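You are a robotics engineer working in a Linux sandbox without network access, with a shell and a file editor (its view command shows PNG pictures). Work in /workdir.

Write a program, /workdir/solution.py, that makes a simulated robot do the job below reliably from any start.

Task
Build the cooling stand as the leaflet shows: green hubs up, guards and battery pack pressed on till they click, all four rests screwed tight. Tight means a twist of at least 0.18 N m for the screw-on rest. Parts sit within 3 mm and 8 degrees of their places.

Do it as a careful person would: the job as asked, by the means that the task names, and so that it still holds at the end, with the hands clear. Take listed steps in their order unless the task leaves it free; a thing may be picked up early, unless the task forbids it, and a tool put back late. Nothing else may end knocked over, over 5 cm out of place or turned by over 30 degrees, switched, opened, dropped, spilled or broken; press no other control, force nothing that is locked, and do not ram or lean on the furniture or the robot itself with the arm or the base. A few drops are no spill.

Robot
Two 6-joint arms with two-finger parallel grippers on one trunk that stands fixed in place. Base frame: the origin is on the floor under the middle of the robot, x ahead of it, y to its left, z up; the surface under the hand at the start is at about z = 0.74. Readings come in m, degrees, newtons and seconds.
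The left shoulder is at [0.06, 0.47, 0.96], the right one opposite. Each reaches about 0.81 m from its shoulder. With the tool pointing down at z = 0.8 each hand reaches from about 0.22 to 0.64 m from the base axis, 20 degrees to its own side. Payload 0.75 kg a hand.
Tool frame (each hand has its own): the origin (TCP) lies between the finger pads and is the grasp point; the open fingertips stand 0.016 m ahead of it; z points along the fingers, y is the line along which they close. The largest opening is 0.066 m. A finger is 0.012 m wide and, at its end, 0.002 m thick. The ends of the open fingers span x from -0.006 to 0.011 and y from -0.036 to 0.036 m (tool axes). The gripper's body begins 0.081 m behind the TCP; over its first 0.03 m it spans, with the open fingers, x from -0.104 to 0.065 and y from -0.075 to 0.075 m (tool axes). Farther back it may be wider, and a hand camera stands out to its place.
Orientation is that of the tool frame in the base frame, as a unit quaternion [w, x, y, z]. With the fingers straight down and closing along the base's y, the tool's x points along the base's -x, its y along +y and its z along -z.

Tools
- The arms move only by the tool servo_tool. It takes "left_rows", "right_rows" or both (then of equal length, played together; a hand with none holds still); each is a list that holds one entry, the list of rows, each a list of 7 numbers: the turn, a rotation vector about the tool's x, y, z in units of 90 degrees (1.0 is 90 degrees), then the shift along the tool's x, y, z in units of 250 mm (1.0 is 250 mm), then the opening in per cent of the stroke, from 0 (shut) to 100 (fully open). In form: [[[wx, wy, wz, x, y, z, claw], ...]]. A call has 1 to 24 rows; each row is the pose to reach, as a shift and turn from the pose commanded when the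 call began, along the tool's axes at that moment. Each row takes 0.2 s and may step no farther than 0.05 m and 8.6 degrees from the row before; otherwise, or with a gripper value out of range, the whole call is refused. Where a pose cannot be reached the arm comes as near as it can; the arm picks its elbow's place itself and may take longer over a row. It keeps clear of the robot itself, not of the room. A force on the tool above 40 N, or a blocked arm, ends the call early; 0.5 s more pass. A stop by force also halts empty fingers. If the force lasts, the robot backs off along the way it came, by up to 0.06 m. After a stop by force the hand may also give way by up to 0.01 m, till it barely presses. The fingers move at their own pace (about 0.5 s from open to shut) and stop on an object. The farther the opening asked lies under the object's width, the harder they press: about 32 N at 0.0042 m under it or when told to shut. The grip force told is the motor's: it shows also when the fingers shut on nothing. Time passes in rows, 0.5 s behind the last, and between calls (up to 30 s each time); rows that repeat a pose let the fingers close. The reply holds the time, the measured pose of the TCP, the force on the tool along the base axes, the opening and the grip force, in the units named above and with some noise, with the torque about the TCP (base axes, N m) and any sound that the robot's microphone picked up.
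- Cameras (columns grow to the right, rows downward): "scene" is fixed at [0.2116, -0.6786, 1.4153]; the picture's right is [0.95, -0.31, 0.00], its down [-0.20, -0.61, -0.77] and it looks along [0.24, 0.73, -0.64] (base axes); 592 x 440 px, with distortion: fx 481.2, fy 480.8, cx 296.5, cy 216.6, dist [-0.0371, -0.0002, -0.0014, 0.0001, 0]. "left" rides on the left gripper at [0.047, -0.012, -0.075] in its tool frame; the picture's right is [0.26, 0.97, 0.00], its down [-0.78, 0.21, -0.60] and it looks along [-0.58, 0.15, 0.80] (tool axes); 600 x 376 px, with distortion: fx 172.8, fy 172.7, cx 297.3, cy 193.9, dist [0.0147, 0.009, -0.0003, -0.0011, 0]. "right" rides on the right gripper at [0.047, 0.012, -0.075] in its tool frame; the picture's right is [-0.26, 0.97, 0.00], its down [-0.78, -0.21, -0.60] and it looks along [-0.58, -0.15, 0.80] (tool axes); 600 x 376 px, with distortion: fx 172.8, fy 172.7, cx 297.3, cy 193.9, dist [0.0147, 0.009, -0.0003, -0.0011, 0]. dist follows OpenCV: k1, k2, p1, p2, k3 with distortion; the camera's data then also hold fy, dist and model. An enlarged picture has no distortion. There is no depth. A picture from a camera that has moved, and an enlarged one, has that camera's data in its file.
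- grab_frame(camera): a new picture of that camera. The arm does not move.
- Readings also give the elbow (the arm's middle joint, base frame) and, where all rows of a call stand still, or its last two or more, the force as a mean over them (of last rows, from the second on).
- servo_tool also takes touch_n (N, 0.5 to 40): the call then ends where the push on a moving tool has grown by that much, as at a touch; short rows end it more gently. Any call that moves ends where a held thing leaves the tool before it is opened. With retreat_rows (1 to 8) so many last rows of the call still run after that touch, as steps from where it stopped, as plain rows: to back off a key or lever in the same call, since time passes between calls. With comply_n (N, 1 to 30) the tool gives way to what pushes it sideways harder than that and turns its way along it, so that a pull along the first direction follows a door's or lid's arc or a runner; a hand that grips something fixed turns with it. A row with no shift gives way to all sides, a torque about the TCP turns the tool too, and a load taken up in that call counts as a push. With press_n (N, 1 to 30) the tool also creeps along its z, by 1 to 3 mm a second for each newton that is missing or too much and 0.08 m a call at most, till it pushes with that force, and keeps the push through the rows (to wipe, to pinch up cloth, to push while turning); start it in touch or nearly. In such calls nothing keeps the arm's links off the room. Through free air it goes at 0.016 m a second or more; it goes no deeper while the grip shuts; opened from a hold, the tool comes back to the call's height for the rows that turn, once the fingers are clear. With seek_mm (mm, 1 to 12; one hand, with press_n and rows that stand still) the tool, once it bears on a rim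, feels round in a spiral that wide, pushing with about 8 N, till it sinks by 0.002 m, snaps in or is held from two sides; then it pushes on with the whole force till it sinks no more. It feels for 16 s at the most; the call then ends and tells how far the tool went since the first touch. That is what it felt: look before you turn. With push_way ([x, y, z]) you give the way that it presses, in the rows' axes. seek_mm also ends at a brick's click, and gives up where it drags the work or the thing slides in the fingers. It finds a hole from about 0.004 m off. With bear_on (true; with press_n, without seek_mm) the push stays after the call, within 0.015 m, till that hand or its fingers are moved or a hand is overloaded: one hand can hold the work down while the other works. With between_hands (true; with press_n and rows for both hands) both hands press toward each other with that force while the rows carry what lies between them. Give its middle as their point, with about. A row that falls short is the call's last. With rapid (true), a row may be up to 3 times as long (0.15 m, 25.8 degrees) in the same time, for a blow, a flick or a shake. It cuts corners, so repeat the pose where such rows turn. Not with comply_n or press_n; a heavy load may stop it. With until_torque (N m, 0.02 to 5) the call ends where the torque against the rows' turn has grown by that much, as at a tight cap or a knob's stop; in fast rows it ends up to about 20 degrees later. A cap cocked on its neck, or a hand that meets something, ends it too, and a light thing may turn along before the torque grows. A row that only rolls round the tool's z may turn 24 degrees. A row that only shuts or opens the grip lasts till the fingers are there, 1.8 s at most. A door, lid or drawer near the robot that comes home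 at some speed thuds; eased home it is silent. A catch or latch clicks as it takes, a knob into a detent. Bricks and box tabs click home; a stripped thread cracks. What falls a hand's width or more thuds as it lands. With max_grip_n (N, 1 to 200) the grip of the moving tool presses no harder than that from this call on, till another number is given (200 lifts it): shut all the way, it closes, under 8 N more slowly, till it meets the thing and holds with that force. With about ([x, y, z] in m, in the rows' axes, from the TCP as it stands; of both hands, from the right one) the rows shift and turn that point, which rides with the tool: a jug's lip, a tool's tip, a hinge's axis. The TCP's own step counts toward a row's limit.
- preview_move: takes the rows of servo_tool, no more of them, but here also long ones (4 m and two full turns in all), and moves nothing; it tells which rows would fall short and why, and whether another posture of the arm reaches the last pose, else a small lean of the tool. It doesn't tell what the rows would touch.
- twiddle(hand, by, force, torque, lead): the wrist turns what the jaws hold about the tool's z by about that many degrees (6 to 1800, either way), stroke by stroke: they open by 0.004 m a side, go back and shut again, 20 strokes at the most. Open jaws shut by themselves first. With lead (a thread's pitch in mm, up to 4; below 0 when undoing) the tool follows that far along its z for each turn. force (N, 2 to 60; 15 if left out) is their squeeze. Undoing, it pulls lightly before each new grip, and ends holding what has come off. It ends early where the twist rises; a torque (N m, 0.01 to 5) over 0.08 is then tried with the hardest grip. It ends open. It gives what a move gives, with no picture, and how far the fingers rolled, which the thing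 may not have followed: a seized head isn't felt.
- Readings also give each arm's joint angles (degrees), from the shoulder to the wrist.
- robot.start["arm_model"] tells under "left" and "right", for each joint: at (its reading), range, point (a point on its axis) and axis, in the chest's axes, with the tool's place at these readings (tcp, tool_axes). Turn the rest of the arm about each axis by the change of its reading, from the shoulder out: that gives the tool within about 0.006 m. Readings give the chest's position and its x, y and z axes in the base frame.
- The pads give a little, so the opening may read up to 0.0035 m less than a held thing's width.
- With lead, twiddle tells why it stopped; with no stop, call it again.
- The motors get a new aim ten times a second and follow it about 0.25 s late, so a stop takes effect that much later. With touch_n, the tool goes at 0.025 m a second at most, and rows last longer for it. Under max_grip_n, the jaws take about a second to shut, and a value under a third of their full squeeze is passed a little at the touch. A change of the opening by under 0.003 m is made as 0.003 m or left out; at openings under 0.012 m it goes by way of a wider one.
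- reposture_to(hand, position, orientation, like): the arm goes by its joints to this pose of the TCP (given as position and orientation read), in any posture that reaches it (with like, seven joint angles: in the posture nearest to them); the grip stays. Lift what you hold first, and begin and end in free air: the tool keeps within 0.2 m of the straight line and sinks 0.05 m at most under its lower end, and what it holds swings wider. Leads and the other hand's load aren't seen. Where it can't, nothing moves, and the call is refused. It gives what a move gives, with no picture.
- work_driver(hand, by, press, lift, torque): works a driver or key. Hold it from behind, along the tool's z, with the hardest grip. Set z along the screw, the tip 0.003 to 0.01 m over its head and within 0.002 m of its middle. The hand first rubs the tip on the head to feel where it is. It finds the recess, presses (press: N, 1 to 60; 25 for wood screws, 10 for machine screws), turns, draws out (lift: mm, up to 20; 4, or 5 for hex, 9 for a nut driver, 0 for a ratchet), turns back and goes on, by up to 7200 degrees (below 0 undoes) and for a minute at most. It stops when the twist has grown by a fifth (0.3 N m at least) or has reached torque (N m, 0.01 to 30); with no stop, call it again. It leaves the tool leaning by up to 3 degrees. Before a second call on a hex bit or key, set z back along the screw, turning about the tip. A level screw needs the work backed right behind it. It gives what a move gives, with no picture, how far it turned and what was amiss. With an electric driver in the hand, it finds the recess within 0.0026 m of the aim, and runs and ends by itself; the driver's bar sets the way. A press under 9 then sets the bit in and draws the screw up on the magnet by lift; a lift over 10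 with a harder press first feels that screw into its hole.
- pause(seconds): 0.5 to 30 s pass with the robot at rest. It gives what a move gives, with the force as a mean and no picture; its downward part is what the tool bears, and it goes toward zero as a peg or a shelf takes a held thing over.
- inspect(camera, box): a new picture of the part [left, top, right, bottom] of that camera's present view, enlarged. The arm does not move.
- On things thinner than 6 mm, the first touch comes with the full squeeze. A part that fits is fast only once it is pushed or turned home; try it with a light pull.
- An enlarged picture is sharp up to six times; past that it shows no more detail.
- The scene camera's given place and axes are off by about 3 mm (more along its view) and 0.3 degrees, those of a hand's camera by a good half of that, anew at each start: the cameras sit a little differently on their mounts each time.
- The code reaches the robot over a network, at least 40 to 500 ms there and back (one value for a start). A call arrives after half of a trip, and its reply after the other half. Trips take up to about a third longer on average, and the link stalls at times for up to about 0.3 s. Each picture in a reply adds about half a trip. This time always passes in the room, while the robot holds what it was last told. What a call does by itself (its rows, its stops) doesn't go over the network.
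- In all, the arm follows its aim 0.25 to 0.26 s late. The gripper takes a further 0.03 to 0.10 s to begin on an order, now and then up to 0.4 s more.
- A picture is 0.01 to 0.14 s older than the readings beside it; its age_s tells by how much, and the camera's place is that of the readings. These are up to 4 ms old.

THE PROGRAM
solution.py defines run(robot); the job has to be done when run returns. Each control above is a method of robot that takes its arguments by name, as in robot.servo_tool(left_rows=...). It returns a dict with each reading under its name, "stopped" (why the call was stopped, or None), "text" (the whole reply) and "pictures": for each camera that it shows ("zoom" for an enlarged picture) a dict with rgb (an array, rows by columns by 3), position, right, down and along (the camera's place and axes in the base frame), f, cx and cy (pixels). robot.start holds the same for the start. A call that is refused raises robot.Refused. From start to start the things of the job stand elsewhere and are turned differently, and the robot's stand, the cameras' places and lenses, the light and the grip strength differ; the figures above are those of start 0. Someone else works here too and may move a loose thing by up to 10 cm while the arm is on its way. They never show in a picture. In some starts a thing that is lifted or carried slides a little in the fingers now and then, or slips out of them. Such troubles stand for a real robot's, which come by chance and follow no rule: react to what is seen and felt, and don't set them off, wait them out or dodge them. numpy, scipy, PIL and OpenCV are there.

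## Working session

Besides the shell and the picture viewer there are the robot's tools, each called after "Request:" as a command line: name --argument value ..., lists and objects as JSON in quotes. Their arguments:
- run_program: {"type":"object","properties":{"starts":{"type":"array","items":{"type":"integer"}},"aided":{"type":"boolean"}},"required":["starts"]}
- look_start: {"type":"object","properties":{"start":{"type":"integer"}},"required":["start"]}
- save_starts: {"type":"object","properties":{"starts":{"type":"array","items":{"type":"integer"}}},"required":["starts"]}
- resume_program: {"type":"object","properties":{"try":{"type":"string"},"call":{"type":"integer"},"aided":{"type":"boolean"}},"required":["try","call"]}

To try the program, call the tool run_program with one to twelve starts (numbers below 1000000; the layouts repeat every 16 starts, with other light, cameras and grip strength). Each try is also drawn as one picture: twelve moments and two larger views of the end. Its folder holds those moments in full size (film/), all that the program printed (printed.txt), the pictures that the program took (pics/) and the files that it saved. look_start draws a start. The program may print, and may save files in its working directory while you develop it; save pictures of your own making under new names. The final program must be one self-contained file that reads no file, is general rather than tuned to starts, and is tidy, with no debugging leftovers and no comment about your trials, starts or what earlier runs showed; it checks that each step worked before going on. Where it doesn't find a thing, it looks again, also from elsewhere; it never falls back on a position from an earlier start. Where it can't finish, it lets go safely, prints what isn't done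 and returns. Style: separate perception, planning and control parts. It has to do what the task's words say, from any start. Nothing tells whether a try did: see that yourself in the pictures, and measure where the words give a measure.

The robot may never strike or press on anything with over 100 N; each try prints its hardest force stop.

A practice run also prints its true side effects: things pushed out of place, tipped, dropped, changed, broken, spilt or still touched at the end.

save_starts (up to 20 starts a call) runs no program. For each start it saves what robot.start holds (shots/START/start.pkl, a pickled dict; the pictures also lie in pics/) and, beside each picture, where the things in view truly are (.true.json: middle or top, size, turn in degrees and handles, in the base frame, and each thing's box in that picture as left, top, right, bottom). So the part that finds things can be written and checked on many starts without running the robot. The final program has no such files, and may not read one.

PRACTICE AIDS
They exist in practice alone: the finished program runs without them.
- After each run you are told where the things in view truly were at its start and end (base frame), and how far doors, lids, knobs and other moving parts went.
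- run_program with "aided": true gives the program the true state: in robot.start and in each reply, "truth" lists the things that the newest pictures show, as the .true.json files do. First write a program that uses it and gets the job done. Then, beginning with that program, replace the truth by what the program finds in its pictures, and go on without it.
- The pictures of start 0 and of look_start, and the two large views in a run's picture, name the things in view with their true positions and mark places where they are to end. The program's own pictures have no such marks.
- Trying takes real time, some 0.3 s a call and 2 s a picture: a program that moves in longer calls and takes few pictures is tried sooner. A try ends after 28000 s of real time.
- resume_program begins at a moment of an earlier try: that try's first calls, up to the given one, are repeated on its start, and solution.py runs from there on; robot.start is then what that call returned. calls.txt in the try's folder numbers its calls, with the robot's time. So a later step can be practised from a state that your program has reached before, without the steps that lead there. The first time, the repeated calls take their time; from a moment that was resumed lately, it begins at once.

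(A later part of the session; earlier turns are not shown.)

```bash
cd /workdir; cat src/a_0base.py src/a_linkage.py src/b_shapes.py
```

```text
"""Builds the cooling stand: filters, fans, guards, battery pack, spacer posts, screw-on rests.

The file has five parts: geometry, the shapes of the things, perception, planning and control.
The job that strings them together comes last. Lengths are in metres and angles in degrees;
a pose is a 4 x 4 matrix.
"""
import itertools
from contextlib import suppress
from dataclasses import dataclass, replace
from functools import cache, cached_property

import cv2
import numpy as np
from scipy.optimize import least_squares
from scipy.spatial import ConvexHull
from scipy.spatial.transform import Rotation

# ======================================================================================
# Geometry
# ======================================================================================

MM = 0.001
X, Y, Z = np.eye(3)
DOWN = np.diag([-1.0, 1.0, -1.0])        # a tool that points down and closes along y


def unit(v):
    v = np.asarray(v, float)
    return v / np.maximum(np.linalg.norm(v, axis=-1, keepdims=True), 1e-12)


def spin(vector):
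    """Rotation matrix of a rotation vector in degrees."""
    return cv2.Rodrigues(np.radians(np.asarray(vector, float)))[0]


def spin_of(rotation):
    """Rotation vector, in degrees, of a rotation matrix."""
    return Rotation.from_matrix(rotation[:3, :3]).as_rotvec(degrees=True)


def pose(position=(0, 0, 0), rotation=None):
    result = np.eye(4)
    result[:3, 3] = position
    if rotation is not None:
        result[:3, :3] = rotation
    return result


def turn(vector, about=(0, 0, 0)):
    """The motion that turns by a rotation vector about a point."""
    rotation = spin(vector)
    return pose(np.asarray(about) - rotation @ about, rotation)


def inverse(p):
    return pose(-p[:3, :3].T @ p[:3, 3], p[:3, :3].T)


def carry(p, points):
    return np.asarray(points) @ p[:3, :3].T + p[:3, 3]


def blend(a, b, share):
    """The pose that lies the given share of the way from a to b."""
    rotation = spin(share * spin_of(b[:3, :3] @ a[:3, :3].T)) @ a[:3, :3]
    return pose(a[:3, 3] + share * (b[:3, 3] - a[:3, 3]), rotation)


def gap(a, b):
    """Distance and angle between two poses."""
    return np.linalg.norm(a[:3, 3] - b[:3, 3]), np.linalg.norm(spin_of(a[:3, :3].T @ b[:3, :3]))


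def angle_between(a, b):
    return np.degrees(np.arccos(np.clip(unit(a) @ unit(b), -1, 1)))


def swing(a, b):
    """The least rotation that takes direction a to direction b."""
    return spin(unit(np.cross(a, b)) * angle_between(a, b))


def level(place, z=None):
    """The pose set upright, and at another height if one is given."""
    return pose([*place[:2, 3], place[2, 3] if z is None else z], swing(place[:3, 2], Z) @ place[:3, :3])


def wrap(angle, period=360.0):
    return (angle + period / 2) % period - period / 2


def heading(direction):
    return np.degrees(np.arctan2(direction[1], direction[0]))


def compass(angle):
    """Level unit vectors with the given headings."""
    a = np.radians(angle)
    return np.stack([np.cos(a), np.sin(a), np.zeros_like(a)], axis=-1)


class Solid:
    """A convex body: the hull of some corners."""

    def __init__(self, corners, planes=None):
        self.corners = np.asarray(corners, float)
        if planes is None:
            planes = np.unique(ConvexHull(self.corners).equations.round(7), axis=0)
        self.planes = planes

    def at(self, p):
        return Solid(carry(p, self.corners), self.planes @ inverse(p))

    def depth(self, points):
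        """About how far each point lies outside the body; below zero inside."""
        return (points @ self.planes[:, :3].T + self.planes[:, 3]).max(axis=1)

    def wire(self, step):
        """Points along the edges."""
        faces = ConvexHull(self.corners).simplices
        pairs = self.corners[np.unique(np.sort(faces[:, [0, 1, 1, 2, 2, 0]].reshape(-1, 2)), axis=0)]
        points = np.vstack([np.linspace(a, b, int(np.linalg.norm(b - a) / step) + 2) for a, b in pairs])
        return points[np.unique((points / step * 2).round(), axis=0, return_index=True)[1]]

    def hides(self, points, grow=0.0):
        """Which of the points cannot be seen from the origin for this body."""
        rate = points @ self.planes[:, :3].T
        cut = (grow - self.planes[:, 3]) / np.where(np.abs(rate) < 1e-12, 1e-12, rate)
        enter = np.where(rate < 0, cut, 0.0).max(axis=1)
        leave = np.where(rate >= 0, cut, 1.0).min(axis=1)
        return enter < leave


def box(low, high):
    return Solid(list(itertools.product(*zip(low, high))))


def drum(x, y, radius, bottom, top):
    rim = compass(np.arange(0, 360, 30.0)) * radius + [x, y, 0]
    return Solid(np.vstack([rim + Z * bottom, rim + Z * top]))


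def about(axis, angle):
    """Rotation matrix of a turn about one of the coordinate axes."""
    return spin(axis * angle)


class Linkage:
    """One arm's joints: waist, shoulder, elbow, forearm roll, wrist pitch and wrist roll."""

    UPPER, FORE, HAND = np.array([0.06, 0.0, 0.3]), 0.3, 0.2
    REACH = 0.81
    STRAIGHT = np.degrees(np.arctan2(UPPER[0], UPPER[2]))         # the elbow's angle at full stretch

    def __init__(self, start, side):
        model = start["arm_model"][side]
        self.shoulder = np.add(start["chest position"], model["point"][1])
        self.low, self.high = np.delete(model["range"], 2, axis=0).T

    def joints(self, q):
        """A point on each joint's axis, the axes, and the tool's pose."""
        waist = about(Z, q[0])
        fore = waist @ about(Y, q[1] + q[2])
        rolled = fore @ about(Z, q[3])
        hand = rolled @ about(Y, q[4]) @ about(Z, q[5])
        elbow = self.shoulder + waist @ about(Y, q[1]) @ self.UPPER
        wrist = elbow + fore[:, 2] * self.FORE
        return (np.array([self.shoulder, self.shoulder, elbow, wrist, wrist, wrist]),
                np.array([Z, waist[:, 1], waist[:, 1], fore[:, 2], rolled[:, 1], hand[:, 2]]),
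                pose(wrist + hand[:, 2] * self.HAND, hand))

    def tool(self, q):
        return self.joints(q)[2]

    def jacobian(self, q):
        """The TCP's shift and turn for a radian of each joint."""
        points, axes, tool = self.joints(q)
        return np.c_[np.cross(axes, tool[:3, 3] - points), axes].T

    def weight(self, q):
        """The torque of the arm's own weight about each joint."""
        points, axes, tool = self.joints(q)
        shoulder, elbow, wrist = points[1:4]
        links = (((shoulder + elbow) / 2, 7.8, 2), ((elbow + wrist) / 2, 7.3, 3), ((wrist + tool[:3, 3]) / 2, 8.8, 6))
        return sum((np.cross(middle - points, -newtons * Z) * axes).sum(axis=1) * (np.arange(6) < carriers)
                   for middle, newtons, carriers in links)

    def angles(self, tool):
        """The joint angles for a tool pose; out of reach, the elbow comes out straight."""
        x, y, z = tool[:3, 3] - tool[:3, 2] * self.HAND - self.shoulder
        upper = np.linalg.norm(self.UPPER)
        bend = np.arccos(np.clip((x * x + y * y + z * z - upper ** 2 - self.FORE ** 2)
                                 / (2 * upper * self.FORE), -1, 1))
        pitch = np.arctan2(np.hypot(x, y), z) - np.arctan2(self.FORE * np.sin(bend), upper + self.FORE * np.cos(bend))
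        waist = heading((x, y))
        m = (about(Z, waist) @ about(Y, np.degrees(pitch + bend))).T @ tool[:3, :3]
        return np.array([waist, np.degrees(pitch) - self.STRAIGHT, np.degrees(bend) + self.STRAIGHT,
                         heading(m[:, 2]), angle_between(m[:, 2], Z), heading((-m[2, 0], m[2, 1]))])


# ======================================================================================
# Shapes of the things
# ======================================================================================

# How the colour just inside an edge differs from that just outside, as weights of log(R, G, B).
ANY = (0.0, 0.0, 0.0)
BRIGHT = (0.33, 0.33, 0.33)
DARK = (-0.33, -0.33, -0.33)
GREEN = (-1.0, 2.0, -1.0)
NOT_GREEN = (1.0, -2.0, 1.0)
BLUE = (-1.0, 0.0, 1.0)
NOT_BLUE = (1.0, 0.0, -1.0)
YELLOW = (0.5, 0.5, -1.0)
ORANGE = (1.0, -0.6, -0.4)
NOT_ORANGE = (-1.0, 0.6, 0.4)
PALE = (1.3, -0.8, 0.0)

# An edge is a table with one row for each of its points.
POINT, ALONG, OUTWARD, COLOUR, WEIGHT = slice(0, 3), slice(3, 6), slice(6, 9), slice(9, 12), 12


def edge(points, along, outward, colour, weight):
    table = np.empty((len(points), 13))
    table[:, POINT], table[:, ALONG], table[:, OUTWARD] = points, along, outward
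    table[:, COLOUR], table[:, WEIGHT] = colour, weight
    return table


def line(a, b, outward, colour, step=2 * MM, weight=1.0):
    a, b = np.asarray(a, float), np.asarray(b, float)
    count = max(2, round(np.linalg.norm(b - a) / step))
    shares = (np.arange(count)[:, None] + 0.5) / count
    return edge(a + shares * (b - a), unit(b - a), outward, colour, weight)


def circle(centre, radius, colour, count=32, weight=1.0):
    outward = compass(np.arange(count) * 360.0 / count + 5)
    return edge(centre + outward * radius, np.cross(Z, outward), outward, colour, weight)


def facing(table, eye, toward=True):
    """The rows of an edge whose outward side is turned toward the eye, or else away from it."""
    return table[(((eye - table[:, POINT]) * table[:, OUTWARD]).sum(axis=1) > 0) == toward]


def rectangle(x0, x1, y0, y1, z, colour, step=2 * MM, weight=1.0):
    corners = [(x0, y0, z), (x1, y0, z), (x1, y1, z), (x0, y1, z)]
    return np.vstack([line(corners[i], corners[(i + 1) % 4], out, colour, step, weight)
                      for i, out in enumerate((-Y, X, Y, -X))])


def flanks(x, y, radius, bottom, top, eye, colour, step=2 * MM, weight=1.0):
    """The two outlines of an upright cylinder as the eye sees them."""
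    to_eye = eye - (x, y, eye[2])
    half = np.degrees(np.arccos(min(1.0, radius / max(np.linalg.norm(to_eye), 1e-9))))
    sides = compass(heading(to_eye) + np.array([half, -half]))
    return np.vstack([line(out * radius + (x, y, bottom), out * radius + (x, y, top), out, colour,
                           step, weight) for out in sides])


def block_outline(half_x, half_y, height, eye, colour, weight=1.0):
    """Edges of a block under z = 0: its outline, and the rim of its top where a side shows."""
    def rim(z, tint, share):
        return rectangle(-half_x, half_x, -half_y, half_y, z, tint, 2.5 * MM, weight * share)
    return np.vstack([facing(rim(0, colour, 1.0), eye, False), facing(rim(0, ANY, 0.6), eye),
                      facing(rim(-height, colour, 0.6), eye)])


# The plate's frame: the origin in the middle of its top, x from the battery holder to the fans.
TABLE_TOP, BOARD_HEIGHT, PLATE_HEIGHT = 0.74, 12 * MM, 16 * MM
BOARD_TOP = TABLE_TOP + BOARD_HEIGHT
PLATE_TOP = BOARD_TOP + PLATE_HEIGHT
PLATE_HALF = np.array([75, 155]) * MM
BAYS = np.array([(24, 78, 0), (24, 0, 0), (24, -78, 0)]) * MM
BAY_RADIUS = 21.8 * MM
PINS = np.array([bay + np.array([-way, way, 0]) * 20 * MM for bay in BAYS for way in (1, -1)])
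PIN_RADIUS, PIN_HEIGHT = 1.8 * MM, 29.2 * MM
STUDS = np.array([(56, -136, 0), (56, 136, 0), (-56, -136, 0), (-56, 136, 0)]) * MM
STUD_RADIUS, STUD_HEIGHT = 2.8 * MM, 48.1 * MM
HOLDER = np.array([-45, 0, 0]) * MM
HOLDER_HALF, HOLDER_WALL, HOLDER_HEIGHT = np.array([14.4, 31.25]) * MM, 2.75 * MM, 6.4 * MM


def plate_edges(eye):
    def frame(centre, half, z, colour, step, weight=1.0):
        return rectangle(centre[0] - half[0], centre[0] + half[0], -half[1], half[1], z, colour, step * MM, weight)

    edges = [facing(frame(Z, PLATE_HALF, 0, NOT_GREEN, 5), eye, False),
             facing(frame(Z, PLATE_HALF, 0, ANY, 5, 0.5), eye),
             facing(frame(HOLDER, HOLDER_HALF, 0, DARK, 3), eye),
             facing(frame(HOLDER, HOLDER_HALF, HOLDER_HEIGHT, BRIGHT, 3), eye),
             facing(frame(HOLDER, HOLDER_HALF - HOLDER_WALL, 0, BRIGHT, 3), eye, False),
             facing(frame(HOLDER, HOLDER_HALF - HOLDER_WALL, HOLDER_HEIGHT, DARK, 3), eye, False)]
    for bay in BAYS:
        edges += [facing(circle(bay, BAY_RADIUS, GREEN), eye), facing(circle(bay, BAY_RADIUS, DARK), eye, False)]
    for x, y, _ in PINS:
        edges += [flanks(x, y, PIN_RADIUS, 2 * MM, PIN_HEIGHT - 3 * MM, eye, YELLOW),
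                  circle((x, y, PIN_HEIGHT), 1.1 * MM, BRIGHT, 6, 0.6)]
    for x, y, _ in STUDS:
        edges += [flanks(x, y, STUD_RADIUS, 2 * MM, STUD_HEIGHT - 2 * MM, eye, ANY, 3 * MM),
                  circle((x, y, STUD_HEIGHT), 2 * MM, BRIGHT, 8)]
    return np.vstack(edges)


# A part's frame: the origin in the middle of its top, z up.
SQUARE_HALF = 24.85 * MM
FILTER_HEIGHT, FAN_HEIGHT, GUARD_HEIGHT = 8.7 * MM, 15 * MM, 8.7 * MM
POST_RADIUS, POST_HEIGHT = 11 * MM, 38 * MM
REST_RADIUS, REST_HEIGHT = 15 * MM, 17 * MM
THREAD_PITCH = 1 * MM
SNUG_TWIST = 0.14           # N m as read at the wrist; a rest that runs free takes less
TIGHT_TWIST = 0.27          # the 0.18 N m that is asked for, the wrist's friction, and some to spare
CAP_RADIUS, CAP_HEIGHT = 13.5 * MM, 4 * MM
BATTERY_HALF, BATTERY_HEIGHT = np.array([11.1, 28]) * MM, 22 * MM


def corner_holes():
    return np.vstack([circle((x, y, 0), 2.5 * MM, DARK, 10)
                      for x, y in itertools.product((-20 * MM, 20 * MM), repeat=2)])


def filter_edges(eye):
    return np.vstack([block_outline(SQUARE_HALF, SQUARE_HALF, FILTER_HEIGHT, eye, BLUE),
                      corner_holes(), circle((0, 0, 0), 21.1 * MM, NOT_BLUE, 40)])


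def fan_edges(eye):
    return np.vstack([block_outline(SQUARE_HALF, SQUARE_HALF, FAN_HEIGHT, eye, ANY),
                      corner_holes(), circle((0, 0, 0), 23.7 * MM, ANY, 32, 0.6),
                      circle((0, 0, 0), 8.4 * MM, GREEN, 32)])


def guard_edges(eye):
    rings = [facing(circle((0, 0, 0), r * MM, BRIGHT, 24, 0.6), eye, False) for r in (5.4, 10.2, 14.8, 19.4)]
    return np.vstack([block_outline(SQUARE_HALF, SQUARE_HALF, GUARD_HEIGHT, eye, BRIGHT),
                      corner_holes(), circle((0, 0, 0), 23.4 * MM, DARK, 36), *rings])


def post_edges(eye):
    """The post is a mirror: its sides show faintly while it stands, and its ends while it lies."""
    rim = POST_RADIUS - 0.7 * MM
    if eye[2] > 0.35 * np.linalg.norm(eye):
        return np.vstack([circle((0, 0, 0), rim, PALE, 36), circle((0, 0, 0), 4.07 * MM, DARK, 16),
                          flanks(0, 0, POST_RADIUS, MM - POST_HEIGHT, -2 * MM, eye, ANY, 3 * MM, 0.3),
                          facing(circle((0, 0, -POST_HEIGHT), POST_RADIUS, ANY, 24, 0.4), eye)])
    edges = [flanks(0, 0, POST_RADIUS, MM - POST_HEIGHT, -MM, eye, ANY)]
    for z, way in ((0, 1), (-POST_HEIGHT, -1)):
        end = circle((0, 0, z), rim, ANY, 28)
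        edges.append(end if (eye[2] - z) * way > 0 else facing(end, eye))
    return np.vstack(edges)


def rest_edges(eye):
    return np.vstack([facing(circle((0, 0, -1.2 * MM), CAP_RADIUS, DARK, 40), eye, False),
                      facing(circle((0, 0, 0), 12 * MM, BRIGHT, 40, 0.5), eye),
                      facing(circle((0, 0, -CAP_HEIGHT), CAP_RADIUS, NOT_ORANGE, 40), eye),
                      flanks(0, 0, REST_RADIUS, MM - REST_HEIGHT, -CAP_HEIGHT - MM, eye, ORANGE, 1.5 * MM, 0.5),
                      facing(circle((0, 0, -REST_HEIGHT), 14.3 * MM, ORANGE, 30, 0.5), eye)])


def battery_edges(eye):
    """A bar with rounded edges: a yellow sleeve between two black caps."""
    (half, end), sleeve, round_off = BATTERY_HALF, 23.5 * MM, 2.7 * MM
    outward = compass(np.arange(3.75, 360, 7.5))[:, [0, 2, 1]]
    section = (np.sign(outward) * [half - round_off, 0, BATTERY_HEIGHT / 2 - round_off]
               + outward * round_off - Z * BATTERY_HEIGHT / 2)
    front = ((eye - section) * outward).sum(axis=1) > 0
    edges = [line(section[i] - Y * (sleeve - MM), section[i] + Y * (sleeve - MM), outward[i], YELLOW)
             for i in np.flatnonzero(front != np.roll(front, 1))]
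    for way, normal in itertools.product((Y, -Y), (X, Z, -X, -Z)):
        middle = normal * [half, 0, BATTERY_HEIGHT / 2] - Z * BATTERY_HEIGHT / 2
        across = np.cross(normal, Y) * [half - round_off, 0, BATTERY_HEIGHT / 2 - round_off]
        side_shows, end_shows = (eye - middle) @ normal > 0, eye @ way > end
        if side_shows:
            edges.append(line(middle + way * sleeve - across, middle + way * sleeve + across, way, YELLOW))
        if side_shows != end_shows:
            corner = middle + way * end - (way + normal) * 0.65 * MM
            edges.append(line(corner - across, corner + across, normal if end_shows else way, DARK, weight=0.7))
    return np.vstack(edges)


@dataclass(frozen=True, eq=False)
class Shape:
    name: str
    edges: callable
    solids: tuple
    half: tuple             # of its extent along x and y
    height: float
    period: float           # the least turn about z that leaves it the same; 0 if it is round

    @property
    def middle(self):
        return -Z * self.height / 2

    @cached_property
    def wire(self):
        return np.vstack([solid.wire(4 * MM) for solid in self.solids])

    @cached_property
    def symmetries(self):
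        """Motions that leave it as it is."""
        turns = [turn(Z * angle) for angle in np.arange(0, 360, self.period or 15)]
        return turns + [turn(X * 180, self.middle) @ each for each in turns if self is POST]


def block(name, edges, half, height, period, extras=()):
    return Shape(name, edges, (box((-half[0], -half[1], -height), (half[0], half[1], 0)), *extras),
                 tuple(half), height, period)


PLATE = block("plate", plate_edges, PLATE_HALF, 6 * MM, 360,
              [drum(x, y, PIN_RADIUS, 0, PIN_HEIGHT - 2 * MM) for x, y, _ in PINS]
              + [drum(x, y, STUD_RADIUS, 0, STUD_HEIGHT - MM) for x, y, _ in STUDS])
FILTER = block("dust filter", filter_edges, [SQUARE_HALF] * 2, FILTER_HEIGHT, 90)
FAN = block("fan", fan_edges, [SQUARE_HALF] * 2, FAN_HEIGHT, 90)
GUARD = block("finger guard", guard_edges, [SQUARE_HALF] * 2, GUARD_HEIGHT, 90)
BATTERY = Shape("battery pack", battery_edges,
                (box(np.r_[0.8 * MM - BATTERY_HALF, 0.8 * MM - BATTERY_HEIGHT], np.r_[BATTERY_HALF, 0] - 0.8 * MM),),
                tuple(BATTERY_HALF), BATTERY_HEIGHT, 180)
POST = Shape("spacer post", post_edges, (drum(0, 0, POST_RADIUS, -POST_HEIGHT, 0),),
             (POST_RADIUS,) * 2, POST_HEIGHT, 0)
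REST = Shape("screw-on rest", rest_edges,
             (drum(0, 0, CAP_RADIUS, -CAP_HEIGHT, -MM), drum(0, 0, REST_RADIUS - MM, -REST_HEIGHT, -CAP_HEIGHT)),
             (REST_RADIUS,) * 2, REST_HEIGHT, 0)


def assembly(parts):
    """The plate's shape with some parts on it, each given as its shape and its place on the plate."""
    def edges(eye):
        tables = [plate_edges(eye)]
        for shape, place in parts:
            table, rotation = shape.edges(carry(inverse(place), eye)), place[:3, :3].T
            tables.append(edge(carry(place, table[:, POINT]), table[:, ALONG] @ rotation, table[:, OUTWARD] @ rotation,
                               table[:, COLOUR], 0.4 * table[:, WEIGHT]))
        return np.vstack(tables)

    solids = [solid.at(place) for shape, place in parts for solid in shape.solids]
    return replace(PLATE, edges=edges, solids=(*PLATE.solids, *solids))


# A finger in the tool's frame, with its inner face at y = 0.
FINGER = (Solid(np.array([(x, y, z) for x, thick, z in ((-1.5, 2, 16), (8.2, 2, 16), (21, 18, -37), (-14, 18, -37))
                          for y in (0, thick)]) * MM),
          Solid(np.array([(x, y, z) for y in (0, 25) for x, z in (
              (21, -37), (28.5, -47), (29, -55), (20, -72), (-18, -72), (-18, -55), (-14, -37))]) * MM))
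BODY = (box(np.array([-104, -75, -170]) * MM, np.array([65, 75, -81]) * MM),
        box(np.array([28, -32, -100]) * MM, np.array([68, 32, -66]) * MM))

FINGERTIP, PAD_HALF_WIDTH, WIDEST = np.array([3.35, 0, 16]) * MM, 4.85 * MM, 66 * MM
SIGHT = unit([-47, 0, 85])               # from the hand's camera to what the fingers hold


@cache
def finger_solids(opening):
    sides = pose((0, opening / 2, 0)), pose((0, -opening / 2, 0), np.diag([1.0, -1.0, 1.0]))
    return [Solid(carry(side, part.corners), part.planes @ np.linalg.inv(side)) for side in sides for part in FINGER]
```

```bash
cd /workdir; cat src/c_fit.py src/d_camera.py src/e_find.py
```

```text
# ======================================================================================
# Perception: pictures, and fitting a shape's edges to them
# ======================================================================================

class View:
    """An undistorted picture, the pose of its camera, and the bodies that stand in the way."""

    def __init__(self, picture, camera=None, screens=(), gains=1.0):
        self.rgb = cv2.GaussianBlur(np.float32(picture["rgb"] * gains), (0, 0), 0.7)
        self.f = float(picture["f"])
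        self.centre = np.array([picture["cx"], picture["cy"]], float)
        self.size = np.array(self.rgb.shape[1::-1])
        self.camera = camera_pose(picture) if camera is None else camera
        self.screens = list(screens)          # in the camera's frame
        self.tones = {}

    def tone(self, blur):
        """The log colours, smoothed over so many pixels."""
        blur = round(blur)
        if blur not in self.tones:
            self.tones[blur] = logs(cv2.GaussianBlur(self.rgb, (0, 0), blur * 0.5))
        return self.tones[blur]

    def pixels(self, points):
        """Pixels of points that are given in the camera's frame."""
        return self.centre + self.f * points[..., :2] / np.maximum(points[..., 2:], 1e-3)

    def project(self, points):
        return self.pixels(carry(inverse(self.camera), points))

    def ray(self, pixel):
        return unit(self.camera[:3, :3] @ np.append((pixel - self.centre) / self.f, 1.0))

    def on_level(self, pixel, z):
        ray = self.ray(pixel)
        return self.camera[:3, 3] + ray * (z - self.camera[2, 3]) / min(ray[2], -1e-3)

    def inside(self, pixels, margin=3):
        return ((pixels >= margin) & (pixels < self.size - margin)).all(axis=-1)

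    def sample(self, pixels, image=None):
        pixels = np.asarray(pixels, np.float32)
        return cv2.remap(self.rgb if image is None else image, pixels[..., 0], pixels[..., 1],
                         cv2.INTER_LINEAR, borderMode=cv2.BORDER_REPLICATE)

    def shows(self, points, others=()):
        """Which points (base frame) are in the picture and hidden neither by a screen nor by others."""
        to_camera = inverse(self.camera)
        points = carry(to_camera, points)
        seen = self.inside(self.pixels(points)) & (points[:, 2] > 0.02)
        for solid in self.screens:
            seen &= ~solid.hides(points, 0.6 * MM)
        for solid in others:
            seen &= ~solid.at(to_camera).hides(points, 0.8 * MM)
        return seen

    def visible_edges(self, shape, place, others=()):
        """The rows of a shape's edge table that should show if it lies at the given place."""
        in_camera = inverse(self.camera) @ place
        table = shape.edges(inverse(in_camera)[:3, 3])
        table = table[self.shows(carry(place, table[:, POINT]), others)]
        points = carry(in_camera, table[:, POINT])
        seen = np.ones(len(table), bool)
        for solid in shape.solids:
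            seen &= ~solid.at(in_camera).hides(points, -0.7 * MM)
        return table[seen]

    def trace(self, table, in_camera):
        """Pixels and outward normals of an edge table at one pose, or at a stack of poses."""
        rotation = np.swapaxes(in_camera[..., :3, :3], -1, -2)
        points = table[:, POINT] @ rotation + in_camera[..., None, :3, 3]
        pixels = self.pixels(points)
        along = unit(self.pixels(points + 0.1 * MM * table[:, ALONG] @ rotation) - pixels)
        outward = self.pixels(points + 0.1 * MM * table[:, OUTWARD] @ rotation) - pixels
        normals = along[..., ::-1] * [1, -1]
        return pixels, normals * np.where((normals * outward).sum(axis=-1, keepdims=True) < 0, -1, 1)


def camera_pose(picture):
    axes = np.array([picture["right"], picture["down"], picture["along"]], float).T
    u, _, vt = np.linalg.svd(axes)
    return pose(picture["position"], u @ vt)


def logs(rgb):
    return np.log(rgb + 12.0)


def contrast(inner, outer, colour):
    """How well the step between two log colours agrees with the expected one: 0 to 1."""
    step = inner - outer
    expected = np.abs(colour).sum(axis=-1) > 0
    amount = np.where(expected, (step * colour).sum(axis=-1), 0.45 * np.linalg.norm(step, axis=-1))
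    return np.clip((amount - 0.03) / 0.15, 0.0, 1.0)


def edge_candidates(view, pixels, normals, colour, reach, keep=4):
    """Offsets along each normal at which the picture has an edge, and how well each suits."""
    side = 3
    steps = np.arange(-reach - side, reach + side + 1)
    track = pixels[:, None] + steps[:, None] * normals[:, None]
    along = normals[:, None, ::-1] * [1, -1]
    profile = sum(view.sample(track + k * along) for k in (-1, 0, 1)) / 3
    slope = np.linalg.norm(profile[:, 2:] - profile[:, :-2], axis=2)
    before, here, after = (slope[:, side - 1 + k:slope.shape[1] - side + 1 + k] for k in (-1, 0, 1))
    tone = logs(profile)
    suits = contrast(tone[:, :-2 * side], tone[:, 2 * side:], colour[:, None])
    suits *= (here >= before) & (here > after) & (here > 2.5)
    offsets = steps[side:-side] + 0.5 * (before - after) / np.minimum(before - 2 * here + after, -1e-6)
    rank = suits * here ** 0.5
    best = np.argsort(-rank, axis=1)[:, :keep]
    rank = np.take_along_axis(rank, best, 1)
    suits = np.take_along_axis(suits, best, 1) * (0.4 + 0.6 * rank / np.maximum(rank[:, :1], 1e-6))
    return np.take_along_axis(np.clip(offsets, -reach - 1, reach + 1), best, 1), suits


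@dataclass
class Fit:
    place: np.ndarray       # pose in the base frame
    score: float = 0.0      # share of the expected edges that were found
    count: float = 0.0      # edge points that were expected


def fit_shape(view, shape, guess, leeway, reach=8, others=(), pivot=None, start=None):
    """Move a shape till its edges lie on those of the picture, from up to reach pixels away.

    leeway tells how far the guess may be off: sideways and along the shape's z in mm, in tilt and
    about its z in degrees, the turns taken about the pivot. start is where the search begins.
    """
    pivot = shape.middle if pivot is None else pivot
    scale = np.repeat([*np.multiply(leeway[:2], MM), *np.radians(leeway[2:])], [2, 1, 2, 1])
    to_camera = inverse(view.camera)
    place = guess if start is None else start
    for span in sorted({reach, max(3, reach // 2), 3}, reverse=True):
        table = view.visible_edges(shape, place, others)
        if len(table) < 12:
            return Fit(place)
        pixels, normals = view.trace(table, to_camera @ place)
        offsets, suits = edge_candidates(view, pixels, normals, table[:, COLOUR], span)
        for width in np.geomspace(span * 0.7, max(0.8, span * 0.2), 5):
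            in_camera = to_camera @ place
            points = carry(in_camera, table[:, POINT])
            misses = offsets - ((view.pixels(points) - pixels) * normals).sum(axis=1)[:, None]
            belief = suits * np.exp(-0.5 * (misses / width) ** 2)
            pick = belief.argmax(axis=1)[:, None]
            miss = np.take_along_axis(misses, pick, 1)[:, 0]
            weight = np.take_along_axis(belief, pick, 1)[:, 0] * table[:, WEIGHT]
            pull = np.c_[normals, -(normals * points[:, :2]).sum(axis=1) / points[:, 2]]
            pull = (pull * view.f / points[:, 2:]) @ in_camera[:3, :3]
            jacobian = np.c_[pull, np.cross(table[:, POINT] - pivot, pull)] * scale
            drift = inverse(guess) @ place
            drift = np.r_[carry(drift, pivot) - pivot, np.radians(spin_of(drift))] / scale
            trust = weight / (1.0 + width) ** 2
            normal = jacobian.T @ (jacobian * trust[:, None]) + np.eye(6)
            step = np.linalg.solve(normal, jacobian.T @ (trust * miss) - drift) * scale
            place = place @ pose(step[:3]) @ turn(np.degrees(step[3:]), pivot)
    found = (suits * np.exp(-0.5 * (misses / 1.3) ** 2)).max(axis=1)
    return Fit(place, float(found @ table[:, WEIGHT] / table[:, WEIGHT].sum()), table[:, WEIGHT].sum())


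def search_shape(view, shape, guesses, leeway, radius, others=(), pivot=None, tries=3):
    """Like fit_shape, for one of several guesses that may be off by the radius across the view."""
    eye, axes = view.camera[:3, 3], view.camera[:3, :3]
    step = max(radius / 8, 1.5 * MM)
    shifts = np.arange(-round(radius / step), round(radius / step) + 1) * step
    shifts = np.array(list(itertools.product(shifts, shifts))) @ axes[:, :2].T
    starts = []
    for guess in guesses:
        table = view.visible_edges(shape, guess, others)
        if len(table) < 12:
            continue
        table = table[::max(1, len(table) // 120)]
        depth = (carry(guess, table[:, POINT].mean(axis=0)) - eye) @ axes[:, 2]
        blur = np.clip(view.f * step / depth, 2, 12)
        places = np.tile(guess, (len(shifts), 1, 1))
        places[:, :3, 3] += shifts
        pixels, normals = view.trace(table, inverse(view.camera) @ places)
        inner, outer = (0.6 * view.sample(pixels + k * blur * normals, view.tone(blur)) for k in (-1, 1))
        scores = (contrast(inner, outer, table[:, COLOUR]) * view.inside(pixels)) @ table[:, WEIGHT]
        for _ in range(-(-tries // len(guesses))):
            best = scores.argmax()
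            starts.append((scores[best] / (table[:, WEIGHT].sum() + 5), guess, places[best], int(3 * blur)))
            scores[np.linalg.norm(shifts - shifts[best], axis=1) < 2.5 * step] = -1
    best = Fit(guesses[0])
    for _, guess, start, reach in sorted(starts, key=lambda entry: -entry[0])[:tries]:
        fit = fit_shape(view, shape, guess, leeway, reach, others, pivot, start)
        best = max(best, fit, key=lambda fit: fit.score)
        if best.score > 0.85:
            break
    return best


# ======================================================================================
# Perception: the hand cameras, and what the arms' readings are off by
# ======================================================================================

class HandCamera:
    """The camera on a gripper. Its views are placed by the arm's true pose and its own true mount."""

    def __init__(self, robot, arm):
        self.robot, self.arm = robot, arm
        self.lens = View(robot.start["pictures"][arm.side])
        self.given_mount = self.mount = inverse(arm.read_tool) @ self.lens.camera
        self.gains = np.ones(3)

    def balance(self, view, plate):
        """Take out the colour cast, going by the green of the board round the plate."""
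        points = carry(plate, rectangle(-0.11, 0.088, -0.19, 0.19, -PLATE_HEIGHT, ANY, 5 * MM)[:, POINT])
        points = points[view.shows(points, [solid.at(plate) for solid in PLATE.solids])]
        if len(points) > 30:
            tone = logs(view.sample(view.project(points)[None])[0])
            self.gains = self.gains * np.exp(np.array([-0.19, 0, -0.17]) - np.median(tone - tone[:, 1:2], axis=0))

    def look(self, points=None, margin=0.0):
        """A picture of the whole field, or enlarged to just show the points with a margin round them."""
        low, high = np.zeros(2), self.lens.size.astype(float)
        if points is not None:
            points = carry(inverse(self.arm.tool @ self.mount), np.atleast_2d(points))
            pixels, border = self.lens.pixels(points), self.lens.f * margin / np.maximum(points[:, 2:], 0.03)
            corners = np.clip([(pixels - border).min(axis=0), (pixels + border).max(axis=0)], low, high)
            half = np.clip((np.ptp(corners, axis=0) / high).max(), 1 / 6, 1) * high / 2
            middle = np.clip(corners.mean(axis=0), half, high - half)
            low, high = middle - half, middle + half
        reply = self.robot.inspect(camera=self.arm.side, box=[int(round(v)) for v in (*low, *high)])
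        screens = [solid.at(inverse(self.mount)) for solid in finger_solids(self.arm.opening)]
        return View(reply["pictures"]["zoom"], self.arm.tool @ self.mount, screens, self.gains)


class Calibration:
    """Finds the joints' offsets, the cameras' mounts and the plate's place from views of the plate."""

    ARM_DOUBT = np.array([1.5, 1, 1, 3, 3, 4, 2, 2, 2, 0.25, 0.25, 0.25])     # degrees, mm, degrees
    PLATE_DOUBT = np.array([60, 60, 0.7, 15])                                 # mm, degrees
    NOISE = np.repeat([0.5, 0.12], 3)                                         # mm, degrees

    def __init__(self, cameras, plate):
        self.cameras, self.first_plate, self.plate = cameras, plate, plate
        self.sightings = []
        self.doubts = np.r_[np.tile(self.ARM_DOUBT, len(cameras)), self.PLATE_DOUBT]
        self.values = np.zeros(len(self.doubts))

    def unpack(self, values):
        arms = {camera: (row[:6], camera.given_mount @ pose(row[6:9] * MM, spin(row[9:])))
                for camera, row in zip(self.cameras, values[:-4].reshape(-1, 12))}
        return arms, self.first_plate @ pose(values[-4:-1] * MM, spin(Z * values[-1]))

    def misses(self, values):
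        arms, plate = self.unpack(values)
        result = [values / self.doubts]
        for camera, q, in_camera in self.sightings:
            offsets, mount = arms[camera]
            tool = camera.arm.linkage.tool(q + offsets)
            error = tool @ mount @ in_camera @ inverse(plate)
            result.append(np.r_[(carry(error, tool[:3, 3]) - tool[:3, 3]) / MM, spin_of(error)] / self.NOISE)
        return np.concatenate(result)

    def add(self, camera, view, seen_plate):
        """Take in one more view, and put the result to use."""
        self.sightings.append((camera, camera.arm.q, inverse(view.camera) @ seen_plate))
        self.values = least_squares(self.misses, self.values, loss="soft_l1", f_scale=2, xtol=1e-4, ftol=1e-4).x
        arms, self.plate = self.unpack(self.values)
        for each, (offsets, mount) in arms.items():
            each.arm.offsets, each.mount = offsets, mount


# ======================================================================================
# Perception: finding the things
# ======================================================================================

class TopView:
    """The table as seen from straight above at some height, put together from views."""

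    LOW, HIGH = np.array([0.25, -0.6]), np.array([0.85, 0.8])

    def __init__(self, views, z, step):
        self.z, self.step = z, step
        cells = np.stack(np.indices(((self.HIGH - self.LOW) / step).astype(int))[::-1], axis=-1)
        points = self.points(cells)
        rgb, self.quality = np.zeros(points.shape, np.float32), np.zeros(points.shape[:2])
        for view in views:
            to_eye = view.camera[:3, 3] - points
            quality = unit(to_eye)[..., 2] ** 3 * view.shows(points.reshape(-1, 3)).reshape(points.shape[:2])
            better = quality > self.quality
            rgb[better], self.quality[better] = view.sample(view.project(points))[better], quality[better]
        tone = logs(rgb)
        self.seen, self.light = self.quality > 0, tone[..., 1]
        self.red, self.blue = tone[..., 0] - self.light, tone[..., 2] - self.light
        self.green = -self.red - self.blue

    def points(self, cells):
        """The points of cells that are given as column and row."""
        xy = self.LOW + np.asarray(cells)[..., ::-1] * self.step
        return np.concatenate([xy, np.full((*xy.shape[:-1], 1), self.z)], axis=-1)

    def blobs(self, mask, fill, thinnest):
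        """The outlines of a mask's patches, with narrow gaps filled and thin streaks left out."""
        mask = (mask & self.seen).astype(np.uint8)
        for operation, size in ((cv2.MORPH_CLOSE, fill), (cv2.MORPH_OPEN, thinnest)):
            kernel = cv2.getStructuringElement(cv2.MORPH_ELLIPSE, (2 * int(size / self.step / 2) + 1,) * 2)
            mask = cv2.morphologyEx(mask, operation, kernel)
        return list(cv2.findContours(mask, cv2.RETR_EXTERNAL, cv2.CHAIN_APPROX_SIMPLE)[0])


def find_plate(view):
    """The plate is the oblong, green all round, with three green holes in it."""
    top = TopView([view], PLATE_TOP, 4 * MM)
    green = ((np.clip(top.green / 0.25, 0, 1) - 0.5) * top.seen).astype(np.float32)
    around = np.stack([*np.indices((101, 101)) - 50, np.zeros((101, 101))], axis=-1) * top.step
    matches = []
    for yaw in range(0, 360, 5):
        points = around @ about(Z, yaw)
        outside = (np.abs(points[..., :2]) - PLATE_HALF).max(axis=-1)
        bays = np.linalg.norm(points[:, :, None] - BAYS, axis=-1).min(axis=-1) < BAY_RADIUS
        kernel = np.select([bays, outside < 0, outside < 20 * MM], [3, -1, 2]).astype(np.float32)
        _, score, _, cell = cv2.minMaxLoc(cv2.filter2D(green, -1, kernel, borderType=cv2.BORDER_CONSTANT))
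        matches.append((score, pose(top.points(cell), about(Z, yaw))))
    guess = max(matches, key=lambda match: match[0])[1]
    guesses = [guess, guess @ turn(Z * 180)]
    fit = search_shape(view, PLATE, guesses, (20, 20, 5, 5), 20 * MM, tries=4)
    return fit_shape(view, PLATE, fit.place, (20, 20, 5, 5), 5)


def find_board(views):
    """The green board as a solid."""
    top = TopView(views, BOARD_TOP, 1.5 * MM)
    patches = top.blobs(top.green > 0.2, 0, 30 * MM)
    large = [patch for patch in patches if cv2.contourArea(patch) * top.step ** 2 > 0.003]
    corners = top.points(cv2.boxPoints(cv2.minAreaRect(np.vstack(large))))
    return Solid(np.vstack([corners, corners - Z * BOARD_HEIGHT]))


def find_leaflet(views, plate):
    """The leaflet, which leans back behind the board, as a solid; None if it doesn't show."""
    top = TopView(views, TABLE_TOP, 3 * MM)
    behind = carry(inverse(plate), top.points(np.stack(np.indices(top.seen.shape)[::-1], axis=-1)))
    paper = (top.blue - top.red < 0.08) & (behind[..., 0] > 0.1) & (np.abs(behind[..., 1]) < 0.35)
    patches = top.blobs(paper, 0, 30 * MM)
    if not patches:
        return None
    outline = top.points(max(patches, key=cv2.contourArea)[:, 0])
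    hull = outline[ConvexHull(outline[:, :2]).vertices]
    sides = np.roll(hull, -1, axis=0) - hull
    along = unit(sides[(-sides @ plate[:3, 1]).argmax()])
    back = np.cross(Z, along)
    foot = outline[outline @ back < (outline @ back).min() + 12 * MM]
    ends = [foot[pick(foot @ along)] + way * 5 * MM * along for pick, way in ((np.argmin, -1), (np.argmax, 1))]
    return Solid([end + back * depth + Z * height for end in ends
                  for depth, height in ((-4 * MM, 0), (0.11, 0.28), (0.2, 0.28), (0.2, 0))])


def colour_spots(view):
    """Points over the table where the colours suggest a part, each with the shape it may be."""
    top = TopView([view], BOARD_TOP + 10 * MM, 1.25 * MM)
    red, blue, light = top.red, top.blue, top.light
    usual = np.median(light[top.quality > 0.3]) if (top.quality > 0.3).any() else 0.0
    plain = (red > -0.075) & (blue < 0.07)
    yellow = (blue < -0.5) & (red > -0.05) & (red < 0.4) & (light > usual - 0.4)
    pale = plain & (blue > -0.2) & (light > usual + 0.05)
    kinds = ((FILTER, blue - red > 0.5, 4, 0, (35, 85)),             # mask, fill, thinnest, sizes in mm
             (FAN, top.green > 0.68, 0, 6, (8, 26)),
             (BATTERY, yellow, 0, 8, (25, 80)),
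             (GUARD, pale, 6, 12, (35, 85)),
             (REST, plain & ~yellow & (light < usual + 0.15), 0, 13, (20, 48)),
             (POST, pale, 6, 6, (14, 50)))
    spots = []
    for shape, mask, fill, thinnest, (least, most) in kinds:
        for patch in top.blobs(mask & (top.quality > 0.2), fill * MM, thinnest * MM):
            cell, radius = cv2.minEnclosingCircle(patch)
            if least <= 2 * radius * top.step / MM <= most:
                spots.append((shape, top.points(cell)))
    return spots


def find_part(view, shape, spot, floor, others=()):
    """Fit a part that shows at a spot, whichever way it is turned, over a floor of that height."""
    pixel = view.project(spot)

    def guesses(rotation, half_height, period, step):
        middle = view.on_level(pixel, floor + 2 * half_height) - Z * half_height
        return [pose(middle, about(Z, yaw) @ rotation) @ pose(-shape.middle) for yaw in np.arange(0, period, step)]

    leeway = (10, 10, 1 if shape is POST else 8, 8)
    best = search_shape(view, shape, guesses(np.eye(3), shape.height / 2, shape.period or 1, 10), leeway, 8 * MM, others)
    if best.score < 0.75 and shape is POST:
        lying = search_shape(view, shape, guesses(about(Y, 90), POST_RADIUS, 180, 15), (5, 10, 6, 1), 8 * MM, others)
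        best = max(best, lying, key=lambda fit: fit.score)
    elif best.score < 0.8:
        best = max(best, find_tilted(view, shape, best.place, others), key=lambda fit: fit.score)
    return best


def find_tilted(view, shape, place, others):
    """Fit a part that may lie aslant, as over the board's edge."""
    middle = carry(place, shape.middle)
    guesses = [turn(axis * 20, middle) @ level(place) @ turn(Z * yaw)
               for axis in compass(np.arange(0, 360, 45.0)) for yaw in ((-10, 0, 10) if shape.period else (0,))]
    fit = search_shape(view, shape, guesses, (8, 8, 10, 8), 5 * MM, others, tries=4)
    return fit_shape(view, shape, fit.place, (8, 8, 10, 8), 6, others)
```

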